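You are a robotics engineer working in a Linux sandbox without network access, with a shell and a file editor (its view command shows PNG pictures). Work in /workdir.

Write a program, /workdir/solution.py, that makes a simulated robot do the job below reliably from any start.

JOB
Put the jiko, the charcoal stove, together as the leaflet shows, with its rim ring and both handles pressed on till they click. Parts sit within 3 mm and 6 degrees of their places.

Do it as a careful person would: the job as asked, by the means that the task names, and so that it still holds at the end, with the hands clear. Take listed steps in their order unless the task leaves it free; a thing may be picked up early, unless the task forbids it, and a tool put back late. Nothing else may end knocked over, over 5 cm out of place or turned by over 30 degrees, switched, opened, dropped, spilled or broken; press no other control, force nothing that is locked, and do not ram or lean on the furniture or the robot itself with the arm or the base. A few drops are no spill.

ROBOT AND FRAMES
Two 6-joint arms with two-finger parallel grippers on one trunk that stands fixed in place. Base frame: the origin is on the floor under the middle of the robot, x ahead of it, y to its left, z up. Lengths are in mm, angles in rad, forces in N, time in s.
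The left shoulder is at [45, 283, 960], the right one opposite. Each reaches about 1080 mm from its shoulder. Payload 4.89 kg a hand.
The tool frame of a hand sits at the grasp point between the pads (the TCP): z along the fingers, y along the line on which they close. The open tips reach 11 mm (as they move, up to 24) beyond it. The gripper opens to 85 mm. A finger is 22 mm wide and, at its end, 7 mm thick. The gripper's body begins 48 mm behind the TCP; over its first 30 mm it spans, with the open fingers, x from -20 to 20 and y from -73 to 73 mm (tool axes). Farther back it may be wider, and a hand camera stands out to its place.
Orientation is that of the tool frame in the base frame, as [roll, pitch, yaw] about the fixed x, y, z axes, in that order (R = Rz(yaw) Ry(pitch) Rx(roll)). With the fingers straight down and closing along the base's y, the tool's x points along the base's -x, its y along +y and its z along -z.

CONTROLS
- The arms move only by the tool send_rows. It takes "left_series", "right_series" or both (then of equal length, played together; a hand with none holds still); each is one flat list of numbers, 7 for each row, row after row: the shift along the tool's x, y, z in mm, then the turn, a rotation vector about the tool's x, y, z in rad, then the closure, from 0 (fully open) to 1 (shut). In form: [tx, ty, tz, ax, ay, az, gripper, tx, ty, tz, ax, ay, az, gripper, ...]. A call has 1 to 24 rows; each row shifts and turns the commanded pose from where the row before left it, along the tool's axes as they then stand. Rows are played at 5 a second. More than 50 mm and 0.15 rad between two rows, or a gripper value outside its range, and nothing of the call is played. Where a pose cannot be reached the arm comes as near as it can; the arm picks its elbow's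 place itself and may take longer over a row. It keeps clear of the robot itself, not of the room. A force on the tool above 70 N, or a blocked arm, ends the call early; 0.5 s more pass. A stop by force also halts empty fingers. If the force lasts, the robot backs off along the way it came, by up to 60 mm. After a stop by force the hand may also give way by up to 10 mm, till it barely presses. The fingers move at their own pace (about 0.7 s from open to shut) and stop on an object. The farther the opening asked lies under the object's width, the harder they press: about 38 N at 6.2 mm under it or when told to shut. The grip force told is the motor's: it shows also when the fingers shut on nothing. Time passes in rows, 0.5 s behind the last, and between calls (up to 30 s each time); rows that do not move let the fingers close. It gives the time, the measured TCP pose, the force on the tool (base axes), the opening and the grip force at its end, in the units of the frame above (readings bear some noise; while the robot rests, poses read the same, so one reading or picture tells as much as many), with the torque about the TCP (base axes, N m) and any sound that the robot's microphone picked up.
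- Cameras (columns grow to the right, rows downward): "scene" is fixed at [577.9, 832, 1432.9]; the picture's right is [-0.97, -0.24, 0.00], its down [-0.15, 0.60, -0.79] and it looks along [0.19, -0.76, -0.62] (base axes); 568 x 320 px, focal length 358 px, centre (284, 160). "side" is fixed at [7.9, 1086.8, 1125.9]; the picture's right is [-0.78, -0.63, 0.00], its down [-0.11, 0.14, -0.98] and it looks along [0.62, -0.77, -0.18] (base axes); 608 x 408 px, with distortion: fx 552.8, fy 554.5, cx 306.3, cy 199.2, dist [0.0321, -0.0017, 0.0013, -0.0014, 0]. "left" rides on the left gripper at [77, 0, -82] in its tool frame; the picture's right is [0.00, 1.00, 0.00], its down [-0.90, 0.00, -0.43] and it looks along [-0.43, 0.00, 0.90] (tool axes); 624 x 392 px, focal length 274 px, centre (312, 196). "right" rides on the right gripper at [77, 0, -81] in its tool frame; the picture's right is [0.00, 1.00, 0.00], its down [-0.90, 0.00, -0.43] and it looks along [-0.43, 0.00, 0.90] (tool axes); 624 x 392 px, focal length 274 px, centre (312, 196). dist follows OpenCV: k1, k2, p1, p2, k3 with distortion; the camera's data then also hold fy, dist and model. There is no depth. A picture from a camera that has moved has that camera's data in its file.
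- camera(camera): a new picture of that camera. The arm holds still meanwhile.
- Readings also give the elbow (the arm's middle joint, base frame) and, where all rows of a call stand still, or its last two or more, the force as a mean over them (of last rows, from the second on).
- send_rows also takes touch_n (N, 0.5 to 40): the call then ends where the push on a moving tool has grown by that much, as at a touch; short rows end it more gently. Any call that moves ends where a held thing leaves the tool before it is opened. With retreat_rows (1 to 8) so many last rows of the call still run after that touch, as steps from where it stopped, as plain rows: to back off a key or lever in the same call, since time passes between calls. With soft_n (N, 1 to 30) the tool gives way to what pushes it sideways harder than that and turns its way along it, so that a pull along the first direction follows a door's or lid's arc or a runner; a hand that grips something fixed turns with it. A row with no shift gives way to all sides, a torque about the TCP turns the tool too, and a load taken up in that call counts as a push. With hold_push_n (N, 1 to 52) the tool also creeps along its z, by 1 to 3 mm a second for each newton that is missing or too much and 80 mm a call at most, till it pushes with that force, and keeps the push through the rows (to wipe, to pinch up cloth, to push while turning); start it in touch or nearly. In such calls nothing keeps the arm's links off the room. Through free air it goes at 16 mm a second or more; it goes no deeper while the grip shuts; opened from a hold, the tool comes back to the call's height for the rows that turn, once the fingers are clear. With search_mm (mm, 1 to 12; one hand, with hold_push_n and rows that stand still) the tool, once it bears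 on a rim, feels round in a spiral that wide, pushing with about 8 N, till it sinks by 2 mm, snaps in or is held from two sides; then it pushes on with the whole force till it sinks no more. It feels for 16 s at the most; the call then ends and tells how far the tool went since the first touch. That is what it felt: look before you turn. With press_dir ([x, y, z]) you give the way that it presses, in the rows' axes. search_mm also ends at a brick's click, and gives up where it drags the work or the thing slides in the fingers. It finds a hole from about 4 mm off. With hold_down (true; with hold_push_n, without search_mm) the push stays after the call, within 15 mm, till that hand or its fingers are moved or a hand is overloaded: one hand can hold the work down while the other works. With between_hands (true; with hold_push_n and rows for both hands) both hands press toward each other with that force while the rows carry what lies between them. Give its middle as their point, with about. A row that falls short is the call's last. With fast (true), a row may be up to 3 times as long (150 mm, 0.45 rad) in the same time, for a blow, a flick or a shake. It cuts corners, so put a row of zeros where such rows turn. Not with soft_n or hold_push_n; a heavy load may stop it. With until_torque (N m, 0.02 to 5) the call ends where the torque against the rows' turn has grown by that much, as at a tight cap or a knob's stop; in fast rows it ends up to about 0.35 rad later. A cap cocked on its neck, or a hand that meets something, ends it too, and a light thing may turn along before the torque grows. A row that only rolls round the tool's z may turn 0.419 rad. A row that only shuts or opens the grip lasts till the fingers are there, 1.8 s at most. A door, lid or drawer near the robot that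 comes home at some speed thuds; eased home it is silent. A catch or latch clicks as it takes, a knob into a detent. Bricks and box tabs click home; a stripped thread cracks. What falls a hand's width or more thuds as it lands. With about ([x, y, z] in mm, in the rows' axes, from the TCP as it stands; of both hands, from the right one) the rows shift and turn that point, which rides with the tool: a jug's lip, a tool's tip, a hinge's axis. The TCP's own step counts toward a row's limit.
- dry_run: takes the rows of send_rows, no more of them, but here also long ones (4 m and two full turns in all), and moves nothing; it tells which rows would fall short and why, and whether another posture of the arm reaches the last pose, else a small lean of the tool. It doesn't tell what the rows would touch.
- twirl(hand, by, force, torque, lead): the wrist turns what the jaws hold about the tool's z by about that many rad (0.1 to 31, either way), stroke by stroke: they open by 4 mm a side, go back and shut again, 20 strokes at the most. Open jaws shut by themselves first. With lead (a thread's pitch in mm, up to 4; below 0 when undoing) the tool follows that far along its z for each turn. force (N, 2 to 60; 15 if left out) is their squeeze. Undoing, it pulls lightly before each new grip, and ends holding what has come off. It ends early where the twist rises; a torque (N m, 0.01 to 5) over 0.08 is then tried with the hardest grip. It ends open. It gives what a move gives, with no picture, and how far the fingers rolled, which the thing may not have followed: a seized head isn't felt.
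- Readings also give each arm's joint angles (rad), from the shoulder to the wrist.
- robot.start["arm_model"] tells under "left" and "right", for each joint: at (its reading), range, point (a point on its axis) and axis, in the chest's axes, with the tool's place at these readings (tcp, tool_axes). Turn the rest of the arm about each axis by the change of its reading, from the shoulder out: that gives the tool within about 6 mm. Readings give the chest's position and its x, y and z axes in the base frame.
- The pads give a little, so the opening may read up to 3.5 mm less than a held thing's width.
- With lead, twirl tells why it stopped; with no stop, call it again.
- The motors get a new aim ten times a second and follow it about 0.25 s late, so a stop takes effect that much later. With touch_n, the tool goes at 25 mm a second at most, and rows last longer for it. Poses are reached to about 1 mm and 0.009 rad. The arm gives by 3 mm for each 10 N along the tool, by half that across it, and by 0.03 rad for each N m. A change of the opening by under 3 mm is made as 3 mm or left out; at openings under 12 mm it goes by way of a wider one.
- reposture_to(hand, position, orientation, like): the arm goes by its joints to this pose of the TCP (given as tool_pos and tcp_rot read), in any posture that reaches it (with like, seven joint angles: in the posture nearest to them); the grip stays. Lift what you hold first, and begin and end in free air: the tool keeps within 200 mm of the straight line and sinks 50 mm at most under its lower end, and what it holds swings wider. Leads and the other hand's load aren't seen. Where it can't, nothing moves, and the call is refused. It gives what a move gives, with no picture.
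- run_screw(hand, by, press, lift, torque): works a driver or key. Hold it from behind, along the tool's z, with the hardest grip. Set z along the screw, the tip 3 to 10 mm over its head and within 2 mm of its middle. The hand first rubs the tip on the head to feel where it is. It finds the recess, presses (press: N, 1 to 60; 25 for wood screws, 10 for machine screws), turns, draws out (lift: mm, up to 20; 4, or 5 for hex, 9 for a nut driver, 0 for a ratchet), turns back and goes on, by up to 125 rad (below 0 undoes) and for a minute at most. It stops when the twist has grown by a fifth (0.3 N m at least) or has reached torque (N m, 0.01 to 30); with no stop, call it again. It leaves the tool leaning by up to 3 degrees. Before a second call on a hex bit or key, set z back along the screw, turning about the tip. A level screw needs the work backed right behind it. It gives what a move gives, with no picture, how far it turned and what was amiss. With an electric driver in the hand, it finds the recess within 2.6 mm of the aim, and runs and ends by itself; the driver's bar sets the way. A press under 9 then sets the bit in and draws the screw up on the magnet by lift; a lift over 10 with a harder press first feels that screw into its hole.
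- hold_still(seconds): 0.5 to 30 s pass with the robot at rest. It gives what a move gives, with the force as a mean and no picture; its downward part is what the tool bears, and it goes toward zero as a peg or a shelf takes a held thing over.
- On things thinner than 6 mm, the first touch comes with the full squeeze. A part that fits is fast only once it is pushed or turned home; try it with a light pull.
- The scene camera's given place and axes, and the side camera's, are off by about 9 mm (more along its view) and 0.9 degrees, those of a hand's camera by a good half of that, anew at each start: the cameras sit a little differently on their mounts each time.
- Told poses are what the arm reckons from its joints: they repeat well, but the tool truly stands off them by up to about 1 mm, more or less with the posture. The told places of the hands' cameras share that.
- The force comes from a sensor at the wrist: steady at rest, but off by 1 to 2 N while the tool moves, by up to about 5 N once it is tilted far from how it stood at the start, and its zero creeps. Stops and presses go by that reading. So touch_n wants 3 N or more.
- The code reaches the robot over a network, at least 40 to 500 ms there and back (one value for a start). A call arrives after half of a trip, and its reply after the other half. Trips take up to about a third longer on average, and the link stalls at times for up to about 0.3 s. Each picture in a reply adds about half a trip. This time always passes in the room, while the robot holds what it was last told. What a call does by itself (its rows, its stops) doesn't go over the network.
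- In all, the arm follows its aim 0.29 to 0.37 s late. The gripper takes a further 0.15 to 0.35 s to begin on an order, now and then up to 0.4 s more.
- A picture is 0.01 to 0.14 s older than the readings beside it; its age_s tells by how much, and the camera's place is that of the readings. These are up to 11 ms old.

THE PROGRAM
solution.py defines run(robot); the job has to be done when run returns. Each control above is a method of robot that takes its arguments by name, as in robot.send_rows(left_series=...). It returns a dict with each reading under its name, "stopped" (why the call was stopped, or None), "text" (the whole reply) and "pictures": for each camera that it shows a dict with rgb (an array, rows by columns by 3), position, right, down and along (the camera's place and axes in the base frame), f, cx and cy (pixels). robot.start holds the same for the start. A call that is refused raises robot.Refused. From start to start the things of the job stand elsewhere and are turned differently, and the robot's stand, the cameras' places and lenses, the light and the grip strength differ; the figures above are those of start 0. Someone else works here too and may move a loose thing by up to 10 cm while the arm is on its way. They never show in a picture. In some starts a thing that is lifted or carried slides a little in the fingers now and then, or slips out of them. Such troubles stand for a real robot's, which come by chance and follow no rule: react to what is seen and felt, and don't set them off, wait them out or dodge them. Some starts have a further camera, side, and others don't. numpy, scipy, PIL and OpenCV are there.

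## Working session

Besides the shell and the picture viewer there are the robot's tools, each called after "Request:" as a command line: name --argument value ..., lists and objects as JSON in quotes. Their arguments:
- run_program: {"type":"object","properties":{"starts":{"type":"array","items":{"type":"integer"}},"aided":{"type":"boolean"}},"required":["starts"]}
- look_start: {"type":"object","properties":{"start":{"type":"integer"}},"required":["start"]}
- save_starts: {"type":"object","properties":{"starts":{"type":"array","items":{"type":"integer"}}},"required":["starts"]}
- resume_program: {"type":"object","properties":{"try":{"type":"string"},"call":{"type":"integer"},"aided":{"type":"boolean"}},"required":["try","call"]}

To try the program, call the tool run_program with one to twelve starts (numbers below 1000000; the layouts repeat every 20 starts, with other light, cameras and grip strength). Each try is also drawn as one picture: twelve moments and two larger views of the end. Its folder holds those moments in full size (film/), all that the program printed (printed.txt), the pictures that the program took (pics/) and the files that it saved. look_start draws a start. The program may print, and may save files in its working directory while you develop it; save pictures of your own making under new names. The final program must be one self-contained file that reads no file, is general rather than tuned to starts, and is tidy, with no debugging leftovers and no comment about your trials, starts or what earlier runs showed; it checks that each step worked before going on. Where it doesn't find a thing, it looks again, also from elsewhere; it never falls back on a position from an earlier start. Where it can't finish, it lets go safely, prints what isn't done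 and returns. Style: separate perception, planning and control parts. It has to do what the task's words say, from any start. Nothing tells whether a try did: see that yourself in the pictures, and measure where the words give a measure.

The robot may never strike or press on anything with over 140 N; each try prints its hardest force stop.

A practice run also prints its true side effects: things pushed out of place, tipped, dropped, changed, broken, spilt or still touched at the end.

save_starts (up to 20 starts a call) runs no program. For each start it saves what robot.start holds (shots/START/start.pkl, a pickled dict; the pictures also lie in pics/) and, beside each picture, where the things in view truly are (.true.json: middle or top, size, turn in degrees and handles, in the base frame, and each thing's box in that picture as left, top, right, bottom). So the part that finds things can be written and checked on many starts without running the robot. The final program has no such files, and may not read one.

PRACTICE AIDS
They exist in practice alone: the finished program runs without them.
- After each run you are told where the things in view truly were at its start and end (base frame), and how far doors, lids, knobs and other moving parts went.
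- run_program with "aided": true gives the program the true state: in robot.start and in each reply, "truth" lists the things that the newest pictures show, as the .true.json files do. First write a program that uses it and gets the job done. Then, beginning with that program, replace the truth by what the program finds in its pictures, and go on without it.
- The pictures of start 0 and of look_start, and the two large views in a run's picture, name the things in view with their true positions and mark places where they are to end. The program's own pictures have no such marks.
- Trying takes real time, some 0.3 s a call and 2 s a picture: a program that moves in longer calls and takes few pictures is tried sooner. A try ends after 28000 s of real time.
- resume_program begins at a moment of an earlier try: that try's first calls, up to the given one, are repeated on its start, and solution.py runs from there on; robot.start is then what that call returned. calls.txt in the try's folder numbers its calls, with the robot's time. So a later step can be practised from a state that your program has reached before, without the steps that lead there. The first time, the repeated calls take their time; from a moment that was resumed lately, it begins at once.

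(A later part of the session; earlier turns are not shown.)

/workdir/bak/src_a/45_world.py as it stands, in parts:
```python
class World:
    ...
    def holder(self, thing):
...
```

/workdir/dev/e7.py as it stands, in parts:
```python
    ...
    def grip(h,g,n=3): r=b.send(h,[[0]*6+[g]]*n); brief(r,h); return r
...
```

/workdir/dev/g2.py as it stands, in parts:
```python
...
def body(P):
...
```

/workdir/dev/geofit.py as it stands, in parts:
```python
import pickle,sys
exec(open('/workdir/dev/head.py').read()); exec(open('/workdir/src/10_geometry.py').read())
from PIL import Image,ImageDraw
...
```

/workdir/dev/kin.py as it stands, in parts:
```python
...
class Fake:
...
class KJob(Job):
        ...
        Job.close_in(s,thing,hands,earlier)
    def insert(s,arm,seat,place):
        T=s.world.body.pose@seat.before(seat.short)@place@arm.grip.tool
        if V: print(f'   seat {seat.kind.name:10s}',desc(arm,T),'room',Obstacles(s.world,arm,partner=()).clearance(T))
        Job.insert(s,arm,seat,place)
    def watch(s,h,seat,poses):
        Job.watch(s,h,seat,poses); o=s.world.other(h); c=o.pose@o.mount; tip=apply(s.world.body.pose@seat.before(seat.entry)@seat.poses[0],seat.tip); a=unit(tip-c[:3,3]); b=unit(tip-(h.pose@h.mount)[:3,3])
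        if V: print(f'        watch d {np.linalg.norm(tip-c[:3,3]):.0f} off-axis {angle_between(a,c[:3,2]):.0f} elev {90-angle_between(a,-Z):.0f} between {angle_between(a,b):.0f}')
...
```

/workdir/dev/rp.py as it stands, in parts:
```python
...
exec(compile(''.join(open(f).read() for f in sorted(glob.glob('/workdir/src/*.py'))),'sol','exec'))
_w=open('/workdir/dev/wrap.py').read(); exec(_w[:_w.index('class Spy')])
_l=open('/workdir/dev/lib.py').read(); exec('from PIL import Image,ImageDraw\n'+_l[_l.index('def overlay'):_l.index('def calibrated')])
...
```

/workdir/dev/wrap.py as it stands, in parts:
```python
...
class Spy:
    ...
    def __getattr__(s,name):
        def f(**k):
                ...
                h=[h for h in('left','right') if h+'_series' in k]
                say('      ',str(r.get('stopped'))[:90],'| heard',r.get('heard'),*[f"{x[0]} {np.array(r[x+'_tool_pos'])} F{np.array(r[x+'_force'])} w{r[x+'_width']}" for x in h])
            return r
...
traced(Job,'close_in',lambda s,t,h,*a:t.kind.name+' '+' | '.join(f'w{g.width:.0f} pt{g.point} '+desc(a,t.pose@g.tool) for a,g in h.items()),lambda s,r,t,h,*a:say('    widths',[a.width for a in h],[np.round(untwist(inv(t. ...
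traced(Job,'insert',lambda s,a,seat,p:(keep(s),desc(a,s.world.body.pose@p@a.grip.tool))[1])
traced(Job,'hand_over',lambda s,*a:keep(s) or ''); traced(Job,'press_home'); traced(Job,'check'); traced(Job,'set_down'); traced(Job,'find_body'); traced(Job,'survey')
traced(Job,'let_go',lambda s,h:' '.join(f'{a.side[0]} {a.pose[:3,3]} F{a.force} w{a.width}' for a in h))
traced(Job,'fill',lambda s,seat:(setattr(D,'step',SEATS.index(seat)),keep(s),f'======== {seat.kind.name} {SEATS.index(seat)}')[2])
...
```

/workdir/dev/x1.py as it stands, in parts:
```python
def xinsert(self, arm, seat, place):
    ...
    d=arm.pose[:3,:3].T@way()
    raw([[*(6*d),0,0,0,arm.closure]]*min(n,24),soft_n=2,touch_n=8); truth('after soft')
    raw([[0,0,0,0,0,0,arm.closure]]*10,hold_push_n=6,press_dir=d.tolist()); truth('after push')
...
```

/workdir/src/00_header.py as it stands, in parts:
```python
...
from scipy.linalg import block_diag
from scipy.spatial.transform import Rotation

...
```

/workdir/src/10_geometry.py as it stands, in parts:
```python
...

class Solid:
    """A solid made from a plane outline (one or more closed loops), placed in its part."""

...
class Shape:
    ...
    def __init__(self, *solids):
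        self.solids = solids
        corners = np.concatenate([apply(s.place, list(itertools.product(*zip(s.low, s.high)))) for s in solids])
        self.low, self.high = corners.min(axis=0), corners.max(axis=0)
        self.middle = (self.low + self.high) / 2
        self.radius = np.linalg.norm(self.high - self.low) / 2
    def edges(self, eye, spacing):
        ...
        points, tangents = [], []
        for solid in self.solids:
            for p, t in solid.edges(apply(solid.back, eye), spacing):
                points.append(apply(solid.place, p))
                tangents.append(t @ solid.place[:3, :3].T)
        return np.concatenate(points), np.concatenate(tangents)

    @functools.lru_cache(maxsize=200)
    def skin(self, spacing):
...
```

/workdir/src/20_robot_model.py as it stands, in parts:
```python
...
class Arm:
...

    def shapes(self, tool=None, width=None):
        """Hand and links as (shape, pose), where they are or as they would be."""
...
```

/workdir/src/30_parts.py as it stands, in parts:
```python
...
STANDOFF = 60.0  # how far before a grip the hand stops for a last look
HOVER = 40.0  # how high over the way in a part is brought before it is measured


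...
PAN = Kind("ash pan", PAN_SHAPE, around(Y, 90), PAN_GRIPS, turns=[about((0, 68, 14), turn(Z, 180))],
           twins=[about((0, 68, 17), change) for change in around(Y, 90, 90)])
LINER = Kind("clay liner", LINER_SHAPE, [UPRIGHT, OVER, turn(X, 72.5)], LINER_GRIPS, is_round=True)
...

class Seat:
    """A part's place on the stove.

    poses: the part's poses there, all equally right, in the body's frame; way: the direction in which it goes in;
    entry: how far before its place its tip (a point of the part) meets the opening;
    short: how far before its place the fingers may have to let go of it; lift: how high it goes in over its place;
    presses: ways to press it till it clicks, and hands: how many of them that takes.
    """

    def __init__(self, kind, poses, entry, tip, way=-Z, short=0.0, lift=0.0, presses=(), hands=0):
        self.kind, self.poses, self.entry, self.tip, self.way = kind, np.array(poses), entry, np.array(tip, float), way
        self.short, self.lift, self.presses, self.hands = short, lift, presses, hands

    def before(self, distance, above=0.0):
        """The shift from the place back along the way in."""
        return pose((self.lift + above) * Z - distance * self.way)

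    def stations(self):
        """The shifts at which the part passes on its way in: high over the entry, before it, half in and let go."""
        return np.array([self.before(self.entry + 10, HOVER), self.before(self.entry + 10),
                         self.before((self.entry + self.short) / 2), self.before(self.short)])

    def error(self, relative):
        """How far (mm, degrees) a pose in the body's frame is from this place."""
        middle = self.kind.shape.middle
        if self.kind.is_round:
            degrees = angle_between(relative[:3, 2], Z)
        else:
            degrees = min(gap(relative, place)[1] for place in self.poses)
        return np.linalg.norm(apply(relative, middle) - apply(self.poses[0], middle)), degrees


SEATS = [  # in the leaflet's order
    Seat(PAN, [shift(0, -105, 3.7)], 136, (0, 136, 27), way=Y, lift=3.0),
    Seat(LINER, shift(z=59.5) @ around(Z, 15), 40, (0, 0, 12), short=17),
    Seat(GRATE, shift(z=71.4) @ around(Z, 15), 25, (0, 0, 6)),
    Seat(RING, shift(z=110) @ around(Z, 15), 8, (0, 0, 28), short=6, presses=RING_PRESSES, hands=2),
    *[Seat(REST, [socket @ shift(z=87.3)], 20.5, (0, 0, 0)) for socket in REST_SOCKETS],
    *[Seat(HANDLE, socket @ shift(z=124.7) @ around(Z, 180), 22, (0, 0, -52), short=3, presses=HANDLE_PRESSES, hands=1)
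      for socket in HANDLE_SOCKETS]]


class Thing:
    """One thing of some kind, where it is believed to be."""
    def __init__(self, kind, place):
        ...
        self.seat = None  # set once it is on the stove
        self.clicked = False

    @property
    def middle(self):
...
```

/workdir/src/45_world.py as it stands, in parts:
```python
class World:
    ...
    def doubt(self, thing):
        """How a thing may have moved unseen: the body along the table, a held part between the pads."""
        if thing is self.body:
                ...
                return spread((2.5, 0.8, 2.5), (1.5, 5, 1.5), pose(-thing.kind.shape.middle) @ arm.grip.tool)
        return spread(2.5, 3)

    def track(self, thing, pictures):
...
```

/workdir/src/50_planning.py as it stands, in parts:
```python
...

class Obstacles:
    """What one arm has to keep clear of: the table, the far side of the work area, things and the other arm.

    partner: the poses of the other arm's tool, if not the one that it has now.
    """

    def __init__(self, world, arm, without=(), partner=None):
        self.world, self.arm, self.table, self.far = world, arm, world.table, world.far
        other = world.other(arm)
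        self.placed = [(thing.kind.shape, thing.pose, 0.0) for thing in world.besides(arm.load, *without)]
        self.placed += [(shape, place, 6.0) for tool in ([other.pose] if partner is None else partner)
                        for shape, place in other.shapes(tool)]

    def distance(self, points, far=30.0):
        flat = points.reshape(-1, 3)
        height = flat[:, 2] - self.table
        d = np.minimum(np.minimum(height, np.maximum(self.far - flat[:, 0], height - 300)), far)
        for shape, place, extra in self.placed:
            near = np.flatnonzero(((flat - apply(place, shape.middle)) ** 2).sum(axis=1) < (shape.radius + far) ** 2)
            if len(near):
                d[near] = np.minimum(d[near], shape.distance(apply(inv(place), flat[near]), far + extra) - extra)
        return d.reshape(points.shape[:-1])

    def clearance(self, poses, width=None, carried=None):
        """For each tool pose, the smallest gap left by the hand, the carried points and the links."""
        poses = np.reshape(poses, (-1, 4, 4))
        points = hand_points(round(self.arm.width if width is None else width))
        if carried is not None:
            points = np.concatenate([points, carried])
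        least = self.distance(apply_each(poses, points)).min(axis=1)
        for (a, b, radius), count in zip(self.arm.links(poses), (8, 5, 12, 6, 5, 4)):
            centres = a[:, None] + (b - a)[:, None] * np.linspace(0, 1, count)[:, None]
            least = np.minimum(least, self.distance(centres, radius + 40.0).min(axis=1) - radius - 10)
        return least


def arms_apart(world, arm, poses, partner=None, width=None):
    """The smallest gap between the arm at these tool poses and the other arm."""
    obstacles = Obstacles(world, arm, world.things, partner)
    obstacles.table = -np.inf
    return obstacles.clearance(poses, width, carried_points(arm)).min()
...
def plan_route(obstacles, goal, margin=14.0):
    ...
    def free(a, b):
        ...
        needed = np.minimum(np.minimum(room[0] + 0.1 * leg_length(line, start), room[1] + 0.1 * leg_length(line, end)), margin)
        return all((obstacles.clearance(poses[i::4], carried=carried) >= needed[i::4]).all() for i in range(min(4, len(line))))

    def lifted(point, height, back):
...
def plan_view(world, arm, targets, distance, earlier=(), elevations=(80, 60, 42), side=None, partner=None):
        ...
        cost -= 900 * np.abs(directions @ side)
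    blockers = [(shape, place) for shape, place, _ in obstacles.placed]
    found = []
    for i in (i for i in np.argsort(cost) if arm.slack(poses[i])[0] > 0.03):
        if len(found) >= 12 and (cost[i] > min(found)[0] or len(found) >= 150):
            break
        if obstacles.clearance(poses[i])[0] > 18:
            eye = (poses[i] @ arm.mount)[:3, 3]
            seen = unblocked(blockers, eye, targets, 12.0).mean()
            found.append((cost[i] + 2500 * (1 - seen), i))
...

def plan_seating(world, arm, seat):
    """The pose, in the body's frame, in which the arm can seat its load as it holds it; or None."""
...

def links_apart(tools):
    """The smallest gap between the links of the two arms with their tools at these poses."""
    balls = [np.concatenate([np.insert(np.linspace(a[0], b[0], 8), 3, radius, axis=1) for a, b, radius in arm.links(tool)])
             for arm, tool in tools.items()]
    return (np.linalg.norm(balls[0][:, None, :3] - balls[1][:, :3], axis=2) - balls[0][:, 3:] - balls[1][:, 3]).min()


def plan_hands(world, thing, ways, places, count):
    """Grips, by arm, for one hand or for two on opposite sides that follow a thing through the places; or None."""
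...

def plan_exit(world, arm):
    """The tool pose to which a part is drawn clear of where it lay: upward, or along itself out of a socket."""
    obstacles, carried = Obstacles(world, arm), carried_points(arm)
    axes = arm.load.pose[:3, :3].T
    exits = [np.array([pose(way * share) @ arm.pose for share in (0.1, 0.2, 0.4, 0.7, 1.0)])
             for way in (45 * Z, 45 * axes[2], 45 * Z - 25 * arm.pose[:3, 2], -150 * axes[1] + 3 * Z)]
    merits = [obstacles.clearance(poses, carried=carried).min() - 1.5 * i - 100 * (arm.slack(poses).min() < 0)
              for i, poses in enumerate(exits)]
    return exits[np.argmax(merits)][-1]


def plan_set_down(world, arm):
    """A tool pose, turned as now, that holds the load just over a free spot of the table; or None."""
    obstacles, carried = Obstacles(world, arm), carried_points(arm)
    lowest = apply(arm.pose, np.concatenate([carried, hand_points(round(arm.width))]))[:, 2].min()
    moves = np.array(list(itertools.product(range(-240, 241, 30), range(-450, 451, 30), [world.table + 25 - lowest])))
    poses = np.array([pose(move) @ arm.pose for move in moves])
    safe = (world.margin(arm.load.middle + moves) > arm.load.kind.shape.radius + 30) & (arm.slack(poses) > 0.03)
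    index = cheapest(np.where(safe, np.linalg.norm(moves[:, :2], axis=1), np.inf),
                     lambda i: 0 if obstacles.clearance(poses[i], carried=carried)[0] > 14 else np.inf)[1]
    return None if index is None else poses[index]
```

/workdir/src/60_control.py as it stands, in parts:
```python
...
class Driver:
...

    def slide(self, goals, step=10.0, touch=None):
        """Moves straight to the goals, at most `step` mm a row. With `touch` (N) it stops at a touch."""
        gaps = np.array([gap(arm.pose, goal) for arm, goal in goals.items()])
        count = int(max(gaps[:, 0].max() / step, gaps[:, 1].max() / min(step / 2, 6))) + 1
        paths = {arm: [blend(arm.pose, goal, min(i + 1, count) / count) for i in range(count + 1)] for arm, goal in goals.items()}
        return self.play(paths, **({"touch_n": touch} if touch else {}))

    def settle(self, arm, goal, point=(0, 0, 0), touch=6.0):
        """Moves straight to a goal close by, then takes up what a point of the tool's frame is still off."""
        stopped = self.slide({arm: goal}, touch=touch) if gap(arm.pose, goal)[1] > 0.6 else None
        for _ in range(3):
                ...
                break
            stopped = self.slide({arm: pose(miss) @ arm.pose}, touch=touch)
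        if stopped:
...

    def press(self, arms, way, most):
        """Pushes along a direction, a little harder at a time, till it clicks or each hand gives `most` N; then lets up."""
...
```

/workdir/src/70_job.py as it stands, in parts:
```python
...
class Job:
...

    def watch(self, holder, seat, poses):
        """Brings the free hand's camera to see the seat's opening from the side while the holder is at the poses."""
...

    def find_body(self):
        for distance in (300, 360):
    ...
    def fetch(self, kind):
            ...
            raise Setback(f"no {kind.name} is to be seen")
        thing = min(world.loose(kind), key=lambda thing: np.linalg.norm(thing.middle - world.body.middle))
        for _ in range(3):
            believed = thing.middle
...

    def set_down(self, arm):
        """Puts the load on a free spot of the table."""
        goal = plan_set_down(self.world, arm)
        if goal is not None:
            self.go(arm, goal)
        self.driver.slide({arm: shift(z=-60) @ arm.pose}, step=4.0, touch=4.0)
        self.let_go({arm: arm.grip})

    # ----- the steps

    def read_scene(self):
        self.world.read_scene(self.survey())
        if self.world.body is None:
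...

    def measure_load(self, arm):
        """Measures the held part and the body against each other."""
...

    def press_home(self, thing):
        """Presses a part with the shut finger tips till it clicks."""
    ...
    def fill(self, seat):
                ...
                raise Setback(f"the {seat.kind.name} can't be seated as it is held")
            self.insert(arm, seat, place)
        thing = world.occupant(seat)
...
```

View /workdir/m.png

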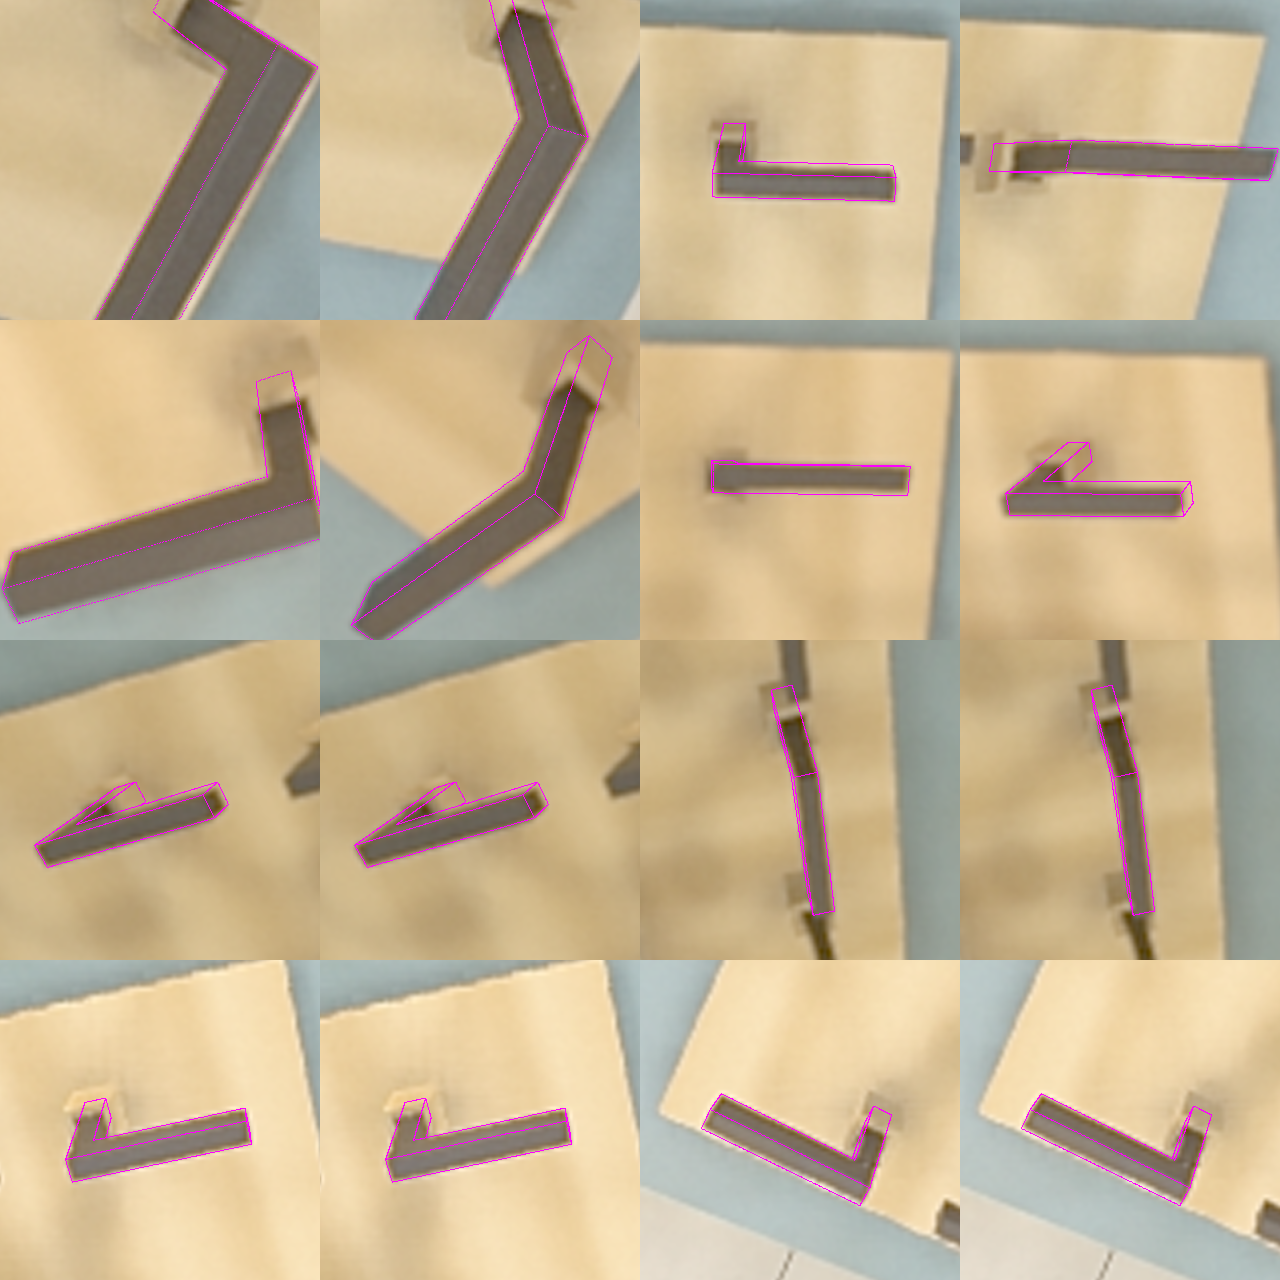

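```bash
cd /workdir && python - <<'EOF'
import sys; sys.path.insert(0,'dev'); from lay import truth
print({t['name']:t['size'] for t in truth(0)})
def sub(p,*pairs):
    s=open(p).read()
    for a,b in zip(pairs[::2],pairs[1::2]):
        assert s.count(a)==1,(p,a,s.count(a)); s=s.replace(a,b)
    open(p,'w').write(s)
open('dev/ed.py','w').write('''def sub(p,*pairs):
    p='/workdir/src/'+p if '/' not in p else p
    s=open(p).read()
    for a,b in zip(pairs[::2],pairs[1::2]):
        assert s.count(a)==1,(p,a,s.count(a)); s=s.replace(a,b)
    open(p,'w').write(s)
def between(p,a,b,new):
    p='/workdir/src/'+p if '/' not in p else p
    s=open(p).read(); assert s.count(a)==1,(a,s.count(a)); i=s.index(a); j=s.index(b,i+1) if b else len(s); open(p,'w').write(s[:i]+new+s[j:])
''')
exec(open('dev/ed.py').read())
sub('30_parts.py','''HOVER = 40.0  # how high over the way in a part is brought before it is measured
''','',
'''[about((0, 68, 17), change) for change in around(Y, 90, 90)]''','''[about((0, 68, 15), change) for change in around(Y, 90, 90)]''')
between('30_parts.py','class Seat:','class Thing:','''class Seat:
    """A part's place on the stove.

    poses: the part's poses there, all equally right, in the body's frame; way: the direction in which it goes in;
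    entry: how far before its place its tip (a point of the part) meets the opening;
    short: how far before its place the fingers may have to let go of it; lift: how high it goes in over its place;
    hover: how high over the entry it is clear of the stove; play: for a part that is guided by a socket, how far
    it can turn there about each axis; presses: ways to press it till it clicks, and hands: how many that takes.
    """

    def __init__(self, kind, poses, entry, tip, way=-Z, short=0.0, lift=0.0, hover=45.0, play=None, presses=(), hands=0):
        self.kind, self.poses, self.entry, self.tip, self.way = kind, np.array(poses), entry, np.array(tip, float), way
        self.short, self.lift, self.hover, self.play, self.presses, self.hands = short, lift, hover, play, presses, hands

    def before(self, distance, above=0.0):
        """The shift from the place back along the way in."""
        return pose((self.lift + above) * Z - distance * self.way)

    def stations(self):
        """The shifts at which the part passes on its way in: high over the entry, before it, half in and let go."""
        return np.array([self.before(self.entry + 10, self.hover), self.before(self.entry + 10),
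                         self.before((self.entry + self.short) / 2), self.before(self.short)])

    def error(self, relative):
        """How far (mm, degrees) a pose in the body's frame is from this place."""
        middle = self.kind.shape.middle
        if self.kind.is_round:
            degrees = angle_between(relative[:3, 2], Z)
        else:
            degrees = min(gap(relative, place)[1] for place in self.poses)
        return np.linalg.norm(apply(relative, middle) - apply(self.poses[0], middle)), degrees

    def depth(self, relative):
        """How far a part at this pose in the body's frame reaches into the opening; zero if it lies beside it."""
        offset = apply(relative, self.tip) - apply(self.poses[0], self.tip)
        along = offset @ self.way
        return max(self.entry + along, 0.0) if np.linalg.norm(offset - along * self.way) < 10 and along < 10 else 0.0


SEATS = [  # in the leaflet's order
    Seat(PAN, [shift(0, -105, 3.4)], 137, (0, 137, 25), way=Y, lift=3.0, hover=120.0, play=(0.4, 0.5, 0.4)),
    Seat(LINER, shift(z=59.5) @ around(Z, 15), 40, (0, 0, 12), short=17),
    Seat(GRATE, shift(z=71.4) @ around(Z, 15), 25, (0, 0, 6)),
    Seat(RING, shift(z=110) @ around(Z, 15), 8, (0, 0, 28), short=6, presses=RING_PRESSES, hands=2),
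    *[Seat(REST, [socket @ shift(z=87.3)], 20.5, (0, 0, 0), play=(2, 2, 4)) for socket in REST_SOCKETS],
    *[Seat(HANDLE, socket @ shift(z=124.7) @ around(Z, 180), 22, (0, 0, -52), short=3, hover=55.0, play=(2, 2, 3),
           presses=HANDLE_PRESSES, hands=1) for socket in HANDLE_SOCKETS]]


''')
sub('30_parts.py','''        self.clicked = False
''','''        self.clicked = False
        self.tries = 0  # how often a hand has gone for it
''')
sub('45_world.py','''        return spread(2.5, 3)
''','''        if thing.seat is not None and thing.seat.play is not None:
            return spread(0.6 + 3 * np.abs(thing.seat.way), thing.seat.play)
        return spread(2.5, 3)
''','''"""How a thing may have moved unseen: the body along the table, a held part between the pads."""''',
'''"""How a thing may have moved unseen: the body along the table, a part between the pads or along its socket."""''')
sub('50_planning.py','''                        for shape, place in other.shapes(tool)]
''','''                        for shape, place in other.shapes(tool)]
        self.opaque = [(shape, place) for shape, place, _ in self.placed]
        if partner and other.load is not None:
            self.placed += [(other.load.kind.shape, tool @ other.hold, 0.0) for tool in partner]
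''','''    blockers = [(shape, place) for shape, place, _ in obstacles.placed]
''','','unblocked(blockers, eye, targets, 12.0)','unblocked(obstacles.opaque, eye, targets, 12.0)')
between('50_planning.py','def plan_exit(',None,'''def plan_exit(world, arm):
    """The tool pose to which a part is drawn clear of where it lay: upward, or along itself out of a socket."""
    for seat in SEATS:
        depth = seat.depth(inv(world.body.pose) @ arm.load.pose) if seat.kind is arm.load.kind else 0
        if depth:
            return pose(world.body.pose[:3, :3] @ seat.before(depth + 15)[:3, 3]) @ arm.pose
    obstacles, carried = Obstacles(world, arm), carried_points(arm)
    exits = [np.array([pose(way * share) @ arm.pose for share in (0.1, 0.2, 0.4, 0.7, 1.0)])
             for way in (45 * Z, 45 * arm.load.pose[:3, 2], 45 * Z - 25 * arm.pose[:3, 2])]
    merits = [obstacles.clearance(poses, carried=carried).min() - 1.5 * i - 100 * (arm.slack(poses).min() < 0)
              for i, poses in enumerate(exits)]
    return exits[np.argmax(merits)][-1]


def plan_set_down(world, arm):
    """A path that takes the load to just over a free spot of the table, or None."""
    obstacles, carried = Obstacles(world, arm), carried_points(arm)
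    lowest = apply(arm.pose, np.concatenate([carried, hand_points(round(arm.width))]))[:, 2].min()
    moves = np.array(list(itertools.product(range(-300, 301, 30), range(-600, 601, 30), [world.table + 25 - lowest], (0, -45, 45, -90, 90))))
    poses = np.array([pose(move[:3]) @ about(arm.load.middle, turn(Z, move[3])) @ arm.pose for move in moves])
    margins = world.margin(apply_each(poses, carried[::len(carried) // 12])).reshape(len(poses), -1).min(axis=1)
    costs = np.where((margins > 50) & (arm.slack(poses) > 0.03), np.linalg.norm(moves[:, [0, 1, 3]], axis=1), np.inf)
    free = (poses[i] for i in np.argsort(costs)[:np.isfinite(costs).sum()] if obstacles.clearance(poses[i], carried=carried)[0] > 14)
    return next(filter(None, (plan_route(obstacles, goal, 8.0) for goal in itertools.islice(free, 0, 40, 10))), None)


''')
sub('60_control.py','''    def slide(self, goals, step=10.0, touch=None):
        """Moves straight to the goals, at most `step` mm a row. With `touch` (N) it stops at a touch."""
''','''    def slide(self, goals, step=10.0, **options):
        """Moves straight to the goals, at most `step` mm a row. Returns why it stopped early, or None."""
''','''self.play(paths, **({"touch_n": touch} if touch else {}))''','self.play(paths, **options)',
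'''self.slide({arm: goal}, touch=touch)''','self.slide({arm: goal}, touch_n=touch)',
'''self.slide({arm: pose(miss) @ arm.pose}, touch=touch)''','self.slide({arm: pose(miss) @ arm.pose}, touch_n=touch)',
'''    def press(self''','''    def push(self, arm, way, force, **options):
        """Creeps along a direction till the tool pushes with this force."""
        self.play({arm: [arm.pose] * 2}, hold_push_n=force, press_dir=[float(v) for v in arm.pose[:3, :3].T @ way], **options)

    def press(self''')
s=open('src/70_job.py').read().replace('touch=','touch_n='); open('src/70_job.py','w').write(s)
between('70_job.py','    def watch(','    def find_body','''    def watch(self, holder, seat, poses, pictures=()):
        """Brings the free hand's camera to see the seat's opening, keeping clear of the holder at the poses.

        It looks from the side or, if there are pictures already, from where they do not.
        """
        world, arm = self.world, self.world.other(holder)
        targets = apply(world.body.pose @ seat.poses[0], seat.tip + np.outer(seat.entry + np.array([0, 10, 25, 45]), -seat.way))
        earlier = [unit(targets[0] - camera[:3, 3]) for camera in [p.camera for p in pictures] or [holder.pose @ holder.mount]]
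        elevations, side = ((70, 50, 30), None) if pictures else ((50, 35, 20), unit(np.cross(earlier[0], Z)))
        path = plan_view(world, arm, targets, 140 + 0.6 * seat.kind.shape.radius, earlier, elevations, side, [holder.pose, *poses])
        if path:
            self.driver.follow(arm, path)

''')
sub('70_job.py','''key=lambda thing: np.linalg.norm(thing.middle - world.body.middle))
''','''key=lambda thing: (thing.tries, np.linalg.norm(thing.middle - world.body.middle)))
        thing.tries += 1
''')
between('70_job.py','    def set_down(','    # ----- the steps','''    def set_down(self, arm):
        """Puts the load on a free spot of the table."""
        path = plan_set_down(self.world, arm)
        if path is None:
            self.park(self.world.other(arm))
            self.driver.slide({arm: plan_exit(self.world, arm)}, step=6.0, touch_n=8.0)
            raise Setback(f"there is no place to put the {arm.load.kind.name} down")
        self.driver.follow(arm, path)
        self.driver.slide({arm: shift(z=-40) @ arm.pose}, step=3.0, touch_n=4.0)
        self.let_go({arm: arm.grip})

''')
between('70_job.py','    def measure_load(','    def press_home(','''    def measure_load(self, arm, pictures):
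        """Measures the held part and the body against each other."""
        world, thing = self.world, arm.load
        if not world.track(world.body, pictures):
            self.find_body()
            raise Setback("the body has been moved")
        if not world.track(thing, pictures):
            world.locate(thing, [pictures[0], *self.views(thing.points(), 150 + 0.8 * thing.kind.shape.radius)])
            raise Setback(f"the {thing.kind.name} has shifted in the hand")
        world.refine([thing, world.body], pictures)

    def aim(self, fitting):
        """Brings the held part to just before its opening, measured from three sides."""
        arm, seat, other = fitting.arm, fitting.seat, self.world.other(fitting.arm)
        self.go(arm, fitting.tool(seat.entry + 10, seat.hover), fitting.course())
        self.watch(arm, seat, fitting.course())
        self.measure_load(arm, [self.picture(arm), self.picture(other)])
        if np.any(np.greater(gap(arm.pose, fitting.tool(seat.entry + 10, seat.hover)), (15, 8))):
            raise Setback(f"the {seat.kind.name} has shifted")
        self.driver.settle(arm, fitting.tool(seat.entry + 10), fitting.tip)
        pictures = [self.picture(arm), self.picture(other)]
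        self.watch(arm, seat, fitting.course(), pictures)
        self.measure_load(arm, [*pictures, self.picture(other)])
        self.driver.settle(arm, fitting.tool(seat.entry + 4), fitting.tip)

    def insert(self, fitting):
        """Eases the held part into its seat and lets go of it; if it does not go in, draws it out again."""
        driver, arm, seat, thing = self.driver, fitting.arm, fitting.seat, fitting.arm.load

        def advance(distance, **options):
            driver.slide({arm: pose(distance * fitting.way) @ arm.pose}, **options)

        self.aim(fitting)
        advance(min(fitting.remaining + 2, 45), step=2.5, touch_n=4.5)
        if seat.play is not None and fitting.remaining > seat.entry - 9:
            driver.push(arm, fitting.way, 8.0, search_mm=4.0)
        for _ in range(4):
            if seat.short + 2 < fitting.remaining < max(seat.entry - 9, 7):
                advance(fitting.remaining + 2, step=4.0, touch_n=6.0, soft_n=2.0)
        if fitting.remaining > seat.short + 4:
            advance(fitting.remaining - seat.entry - 12, step=6.0, touch_n=15.0)
            raise Setback(f"the {thing.kind.name} did not go in")
        if seat.lift:
            driver.push(arm, fitting.way, 4.0)
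            driver.slide({arm: shift(z=-seat.lift) @ arm.pose}, step=1.5, touch_n=3.5)
        if seat.hands == 1:
            thing.clicked = driver.press([arm], fitting.way, 28.0)
        self.let_go({arm: arm.grip})
        thing.seat, thing.pose = seat, self.world.body.pose @ fitting.place

''')
sub('70_job.py','self.insert(arm, seat, place)','self.insert(Fitting(world, arm, seat, place))')
sub('50_planning.py','''def plan_seating(''','''class Fitting:
    """The way of an arm's load into its seat, to the given pose in the body's frame, by the latest measurements."""

    def __init__(self, world, arm, seat, place):
        self.world, self.arm, self.seat, self.place = world, arm, seat, place

    def tool(self, back, above=0.0):
        """The tool's pose with the part this far before its place."""
        return self.world.body.pose @ self.seat.before(back, above) @ self.place @ self.arm.grip.tool

    def course(self):
        """The tool's poses from before the opening till it has let go and drawn back."""
        end = self.tool(self.seat.short)
        return [self.tool(self.seat.entry + 10), end, end @ shift(z=-STANDOFF)]

    @property
    def tip(self):
        return apply(self.arm.hold, self.seat.tip)

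    @property
    def way(self):
        return self.world.body.pose[:3, :3] @ self.seat.way

    @property
    def remaining(self):
        return (apply(self.tool(0), self.tip) - apply(self.arm.pose, self.tip)) @ self.way


def plan_seating(''')
sub('/workdir/dev/wrap.py','''traced(Job,'insert',lambda s,a,seat,p:(keep(s),desc(a,s.world.body.pose@p@a.grip.tool))[1])''',
'''traced(Job,'insert',lambda s,f:(keep(s),setattr(D,'fit',f),desc(f.arm,f.tool(0)))[2])
traced(Job,'aim',None,lambda s,r,f:say('    aimed',f.arm.pose[:3,3],'remaining %.1f'%f.remaining))
traced(Driver,'push',lambda s,a,w,f:f'{f} remaining {D.fit.remaining:.1f}',lambda s,r,a,*k:say(f'    pushed: remaining {D.fit.remaining:.1f}',a.pose[:3,3],a.force))''',
'''traced(Job,'let_go',lambda s,h:' '.join(f'{a.side[0]} {a.pose[:3,3]} F{a.force} w{a.width}' for a in h))''',
'''traced(Job,'let_go',lambda s,h:' '.join(f'{a.side[0]} {a.pose[:3,3]} F{a.force} w{a.width}'+(f' remaining {D.fit.remaining:.1f}' if hasattr(D,'fit') and D.fit.arm is a and a.load and a.load.kind is D.fit.seat.kind else '') for a in h))''',
"str(r.get('stopped'))[:90]","str(r.get('stopped')).replace('the force on the tool changed by as much as was asked; the commanded pose now lies on the row','TOUCH').split(\"'s line\")[0][:160]")
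sub('/workdir/dev/kin.py','''    def insert(s,arm,seat,place):
''','''    def insert(s,f):
        arm,seat,place=f.arm,f.seat,f.place
''','Job.insert(s,arm,seat,place)','Job.insert(s,f)','def watch(s,h,seat,poses):','def watch(s,h,seat,poses,pics=()):','Job.watch(s,h,seat,poses);','Job.watch(s,h,seat,poses,pics);')
EOF
./mk.sh && V=1 python dev/kin.py 1 2>&1 | cut -c1-170
```

```text
{'jiko body': [267.0, 223.0, 118.0], 'ash pan': [66.0, 167.0, 38.0], 'clay liner': [175.0, 175.0, 75.0], 'iron grate': [106.0, 106.0, 30.0], 'pot rest': [60.0, 8.0, 65.0], 'rim ring': [195.0, 195.0, 28.0], 'wooden handle': [20.0, 80.0, 62.0], 'rim board': [270.0, 320.0, 33.0], 'liner board': [280.0, 320.0, 33.0]}
layout 1
   grip ash pan    w14 pt [  0. -18.  19.]  r [ 824.8 -372.7  781.9] lean 15 slack 0.91
   seat ash pan    r [642.8  60.4 781.3] lean 15 slack 0.48 room [9.7]
        watch d 252 off-axis 14 elev 34 between 58
        watch d 256 off-axis 13 elev 48 between 45
   grip clay liner w14 pt [-13.4 -76.   61.6]  r [ 737.3 -221.   819.2] lean 17 slack 0.78
   seat clay liner r [698.5   7.3 887.2] lean 17 slack 0.79 room [3.7]
        watch d 290 off-axis 10 elev 24 between 82
        watch d 236 off-axis 9 elev 72 between 58
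   grip grate      w14 pt [ 0.  0. 19.]  r [ 665.  -211.   784.5] lean 0 slack 0.77
   seat grate      r [769.2  44.8 846.9] lean 0 slack 0.53 room [22.8]
        watch d 249 off-axis 10 elev 24 between 42
        watch d 252 off-axis 10 elev 34 between 25
   grip rim ring   w24 pt [-65.5 -55.   24. ]  l [723.5 365.  791.1] lean 0 slack 0.86
   seat rim ring   l [685.5  62.6 898.1] lean 0 slack 0.87 room [1.3]
        watch d 235 off-axis 12 elev 39 between 62
        watch d 242 off-axis 8 elev 72 between 65
   grip pot rest   w8 pt [-1.  0. 56.]  l [673.6 237.2 819.4] lean 15 slack 0.71
   seat pot rest   l [874.4  31.9 898.2] lean 15 slack 0.52 room [2.7]
        watch d 224 off-axis 13 elev 25 between 67
        watch d 182 off-axis 7 elev 54 between 48
   grip pot rest   w8 pt [-1.  0. 56.]  l [664.  319.2 820. ] lean 0 slack 0.70
   seat pot rest   l [726.2 146.1 898.8] lean 0 slack 1.00 room [1.6]
        watch d 224 off-axis 13 elev 25 between 48
        watch d 227 off-axis 7 elev 34 between 58
   grip pot rest   w8 pt [-1.  0. 56.]  l [654.  406.2 820. ] lean 0 slack 0.64
   seat pot rest   l [703.  -43.  898.8] lean 0 slack 0.75 room [1.6]
        watch d 175 off-axis 11 elev 26 between 66
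       plan_route -> None 5.7s
       plan_route -> None 5.2s
        watch d 177 off-axis 6 elev 36 between 49
   grip handle     w79 pt [0. 0. 0.]  r [ 619.8 -282.7  767.8] lean 36 slack 0.52
   seat handle     r [752.6 -89.8 875.1] lean 45 slack 0.38 room [19.9]
        watch d 238 off-axis 10 elev 53 between 61
        watch d 238 off-axis 7 elev 53 between 93
   grip handle     w79 pt [0. 0. 0.]  r [ 726.5 -401.5  769.7] lean 6 slack 0.88
       plan_seating -> None 0.0s
   grip handle     w20 pt [0. 0. 0.]  l [ 674.9 -153.8  890.5] lean 73 slack 0.40
   seat handle     l [785.8 180.4 882.3] lean 30 slack 0.63 room [12.1]
        watch d 230 off-axis 13 elev 25 between 48
        watch d 238 off-axis 12 elev 53 between 64
   t 585 calls 206 pics 117 body [769.2  44.8] -97 cpu {'route': 19, 'stand': 0, 'view': 60, 'pick': 14, 'exit': 0, 'seating': 0, 'hands': 5, 'handover': 1}
```

```bash
cd /workdir && cat > /tmp/pf.py <<'EOF'
import cProfile,pstats,sys
sys.argv=['x','1']; 
cProfile.run(compile(open('/workdir/dev/kin.py').read(),'kin','exec'),'/tmp/prof')
pstats.Stats('/tmp/prof').sort_stats('cumtime').print_stats(32)
EOF
python /tmp/pf.py | cut -c1-150 | tail -42
```

```text
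Thu Dec 24 02:23:44 2026    /tmp/prof

         92472062 function calls (92455445 primitive calls) in 104.664 seconds

   Ordered by: cumulative time
   List reduced from 2439 to 32 due to restriction <32>

   ncalls  tottime  percall  cumtime  percall filename:lineno(function)
    384/1    0.003    0.000  104.664  104.664 {built-in method builtins.exec}
        1    0.001    0.001  104.664  104.664 kin:1(<module>)
        1    0.000    0.000  103.865  103.865 sol:2124(run)
       13    0.000    0.000  103.865    7.990 kin:64(attempt)
        9    0.000    0.000  103.576   11.508 sol:2086(fill)
  147/108    0.004    0.000  103.396    0.957 kin:38(g)
    16649    0.922    0.000   89.598    0.005 sol:1276(clearance)
   116551   10.001    0.000   84.736    0.001 sol:1266(distance)
       36    0.344    0.010   76.029    2.112 sol:1358(plan_view)
        9    0.000    0.000   66.313    7.368 kin:56(insert)
        9    0.000    0.000   66.313    7.368 sol:2030(insert)
        9    0.000    0.000   66.264    7.363 sol:2016(aim)
       18    0.000    0.000   64.898    3.605 kin:61(watch)
       18    0.000    0.000   64.897    3.605 sol:1854(watch)
   252853   13.809    0.000   55.251    0.000 sol:342(distance)
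        9    0.000    0.000   28.786    3.198 sol:1936(pick)
    93/23    0.036    0.000   24.697    1.074 sol:1418(cheapest)
       79    0.007    0.000   21.887    0.277 sol:1314(plan_route)
5321/3678    0.004    0.000   20.776    0.006 {built-in method builtins.all}
     1450    0.003    0.000   20.773    0.014 sol:1353(<genexpr>)
      843    0.016    0.000   20.770    0.025 sol:1325(free)
     2535    0.010    0.000   20.438    0.008 sol:1333(<genexpr>)
  5358106   20.131    0.000   20.131    0.000 {method 'reduce' of 'numpy.ufunc' objects}
        9    0.002    0.000   16.838    1.871 sol:1514(plan_pick)
     3007    0.014    0.000   16.091    0.005 sol:1519(seating_room)
   252517    4.651    0.000   15.541    0.000 sol:144(outline_distance)
     2837    0.047    0.000   14.536    0.005 sol:1468(seating_room)
  4002124   13.223    0.000   13.787    0.000 sol:79(apply)
  2973069    1.048    0.000   12.297    0.000 {method 'sum' of 'numpy.ndarray' objects}
        9    0.000    0.000   11.203    1.245 sol:1873(fetch)
```

```bash
cd /workdir && python - <<'EOF'
exec(open('dev/ed.py').read())
sub('00_header.py','from scipy.spatial.transform','from scipy.spatial.distance import cdist\nfrom scipy.spatial.transform')
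sub('10_geometry.py','''        corners = np.concatenate([apply(s.place, list(itertools.product(*zip(s.low, s.high)))) for s in solids])
        self.low, self.high = corners.min(axis=0), corners.max(axis=0)
''','''        corners = np.array([apply(s.place, list(itertools.product(*zip(s.low, s.high)))) for s in solids])
        self.centres, self.radii = corners.mean(axis=1), np.linalg.norm(corners[:, 0] - corners[:, -1], axis=1) / 2
        self.low, self.high = corners.min(axis=(0, 1)), corners.max(axis=(0, 1))
''','''        for solid in self.solids:
            p = apply(solid.back, points)
            near = np.flatnonzero(((p > solid.low - far) & (p < solid.high + far)).all(axis=1))
            if len(near):
                d[near] = np.minimum(d[near], solid.distance(p[near]))
        return d
''','''        for i, near in within(self.centres, self.radii + far, points):
            solid = self.solids[i]
            p = apply(solid.back, points[near])
            close = ((p > solid.low - far) & (p < solid.high + far)).all(axis=1)
            if close.any():
                d[near[close]] = np.minimum(d[near[close]], solid.distance(p[close]))
        return d
''','''class Solid:
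''','''def within(centres, radii, points):
    """For each ball that holds some of the points: its number and theirs."""
    inside = cdist(np.reshape(centres, (-1, 3)), points, "sqeuclidean") < np.square(radii)[:, None]
    return [(i, np.flatnonzero(inside[i])) for i in np.flatnonzero(inside.any(axis=1))]


class Solid:
''')
between('50_planning.py','class Obstacles:','def arms_apart','''class Obstacles:
    """What one arm has to keep clear of: the table, the far side of the work area, things and the other arm.

    partner: the poses of the other arm's tool, if not the one that it has now.
    """

    def __init__(self, world, arm, without=(), partner=None):
        self.world, self.arm, self.table, self.far = world, arm, world.table, world.far
        other = world.other(arm)
        things = [(thing.kind.shape, thing.pose) for thing in world.besides(arm.load, *without)]
        limbs = [placed for tool in ([other.pose] if partner is None else partner) for placed in other.shapes(tool)]
        loads = [(other.load.kind.shape, tool @ other.hold) for tool in partner or () if other.load is not None]
        self.opaque = things + limbs
        self.placed = [(shape, inv(place), extra) for group, extra in ((things, 0.0), (limbs, 6.0), (loads, 0.0)) for shape, place in group]
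        self.centres = np.array([apply(place, shape.middle) for shape, place in things + limbs + loads])
        self.radii = np.array([shape.radius for shape, _, _ in self.placed])

    def distance(self, points, far=24.0):
        flat = points.reshape(-1, 3)
        height = flat[:, 2] - self.table
        d = np.minimum(np.minimum(height, np.maximum(self.far - flat[:, 0], height - 300)), far)
        for i, near in within(self.centres, self.radii + far, flat):
            shape, back, extra = self.placed[i]
            d[near] = np.minimum(d[near], shape.distance(apply(back, flat[near]), far + extra) - extra)
        return d.reshape(points.shape[:-1])

    def clearance(self, poses, width=None, carried=None, every=1):
        """For each tool pose, the smallest gap left by the hand, the carried points and the links.

        With `every` above one, only so many of the points are tried: a quick upper bound.
        """
        poses = np.reshape(poses, (-1, 4, 4))
        points = hand_points(round(self.arm.width if width is None else width))
        if carried is not None:
            points = np.concatenate([points, carried])
        centres, radii = self.arm.balls(poses)
        return np.minimum(self.distance(apply_each(poses, points[::every])).min(axis=1),
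                          (self.distance(centres, radii.max() + 34.0) - radii - 10).min(axis=1))


''')
sub('20_robot_model.py','''    def shapes(self''','''    def balls(self, poses):
        """Balls that fill the links: their centres for each tool pose, and their radii."""
        links, counts = self.links(poses), (8, 5, 12, 6, 5, 4)
        centres = [np.linspace(*np.broadcast_arrays(a, b), count, axis=1) for (a, b, _), count in zip(links, counts)]
        return np.concatenate(centres, axis=1), np.repeat([radius for _, _, radius in links], counts)

    def shapes(self''')
between('50_planning.py','def links_apart','def plan_hands','''def links_apart(tools):
    """The smallest gap between the links of the two arms with their tools at these poses."""
    (a, radii_a), (b, radii_b) = (arm.balls(tool) for arm, tool in tools.items())
    return (cdist(a[0], b[0]) - radii_a[:, None] - radii_b).min()


''')
sub('50_planning.py','''    found = []
    for i in (i for i in np.argsort(cost) if arm.slack(poses[i])[0] > 0.03):
        if len(found) >= 12 and (cost[i] > min(found)[0] or len(found) >= 150):
''','''    order = np.argsort(cost)
    order = order[arm.slack(poses[order]) > 0.03]
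    batches = (order[begin:begin + 30] for begin in range(0, len(order), 30))
    found = []
    for i in (i for batch in batches for i in batch[obstacles.clearance(poses[batch], every=12) > 18]):
        if found and (cost[i] > min(found)[0] and len(found) >= 6 or len(found) >= 100):
''','''        return all((obstacles.clearance(poses[i::4], carried=carried) >= needed[i::4]).all() for i in range(min(4, len(line))))
''','''        return all((obstacles.clearance(poses, carried=carried, every=every) >= needed).all() for every in (12, 1))
''')
EOF
sed -i 's/world.things, partner)/world.things, partner)/' src/50_planning.py; python /tmp/pf.py | cut -c1-150 | tail -42
```

```text
Thu Dec 24 02:24:33 2026    /tmp/prof

         26177741 function calls (26161124 primitive calls) in 25.060 seconds

   Ordered by: cumulative time
   List reduced from 2451 to 32 due to restriction <32>

   ncalls  tottime  percall  cumtime  percall filename:lineno(function)
    384/1    0.002    0.000   25.061   25.061 {built-in method builtins.exec}
        1    0.000    0.000   25.061   25.061 kin:1(<module>)
        1    0.000    0.000   24.466   24.466 sol:2142(run)
       13    0.000    0.000   24.466    1.882 kin:64(attempt)
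        9    0.000    0.000   24.307    2.701 sol:2104(fill)
  147/108    0.002    0.000   24.092    0.223 kin:38(g)
    12087    0.132    0.000   13.786    0.001 sol:1291(clearance)
       36    0.288    0.008   13.178    0.366 sol:1374(plan_view)
        9    0.000    0.000   11.473    1.275 sol:1954(pick)
    93/23    0.024    0.000    9.846    0.428 sol:1437(cheapest)
    24182    0.838    0.000    9.806    0.000 sol:1282(distance)
        9    0.000    0.000    8.956    0.995 kin:56(insert)
        9    0.000    0.000    8.956    0.995 sol:2048(insert)
        9    0.000    0.000    8.912    0.990 sol:2034(aim)
       18    0.000    0.000    8.470    0.471 kin:61(watch)
       18    0.000    0.000    8.469    0.470 sol:1872(watch)
    61018    1.161    0.000    7.584    0.000 sol:350(distance)
        9    0.001    0.000    6.314    0.702 sol:1533(plan_pick)
     3007    0.008    0.000    5.913    0.002 sol:1538(seating_room)
     2837    0.035    0.000    5.246    0.002 sol:1487(seating_room)
        9    0.000    0.000    4.771    0.530 sol:1891(fetch)
        9    0.000    0.000    4.764    0.529 sol:1855(views)
     4973    0.160    0.000    4.710    0.001 sol:738(unblocked)
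       79    0.004    0.000    4.501    0.057 sol:1330(plan_route)
    38368    1.464    0.000    4.214    0.000 sol:336(cast)
5321/3678    0.002    0.000    3.757    0.001 {built-in method builtins.all}
     1450    0.001    0.000    3.755    0.003 sol:1369(<genexpr>)
      843    0.009    0.000    3.754    0.004 sol:1341(free)
     1952    0.003    0.000    3.522    0.002 sol:1349(<genexpr>)
        1    0.000    0.000    3.474    3.474 sol:2073(press_home)
    12151    0.190    0.000    3.442    0.000 sol:494(balls)
        1    0.007    0.007    3.386    3.386 sol:1604(plan_hands)
```

```bash
cd /workdir && ./mk.sh
```

```text
(no output)
```

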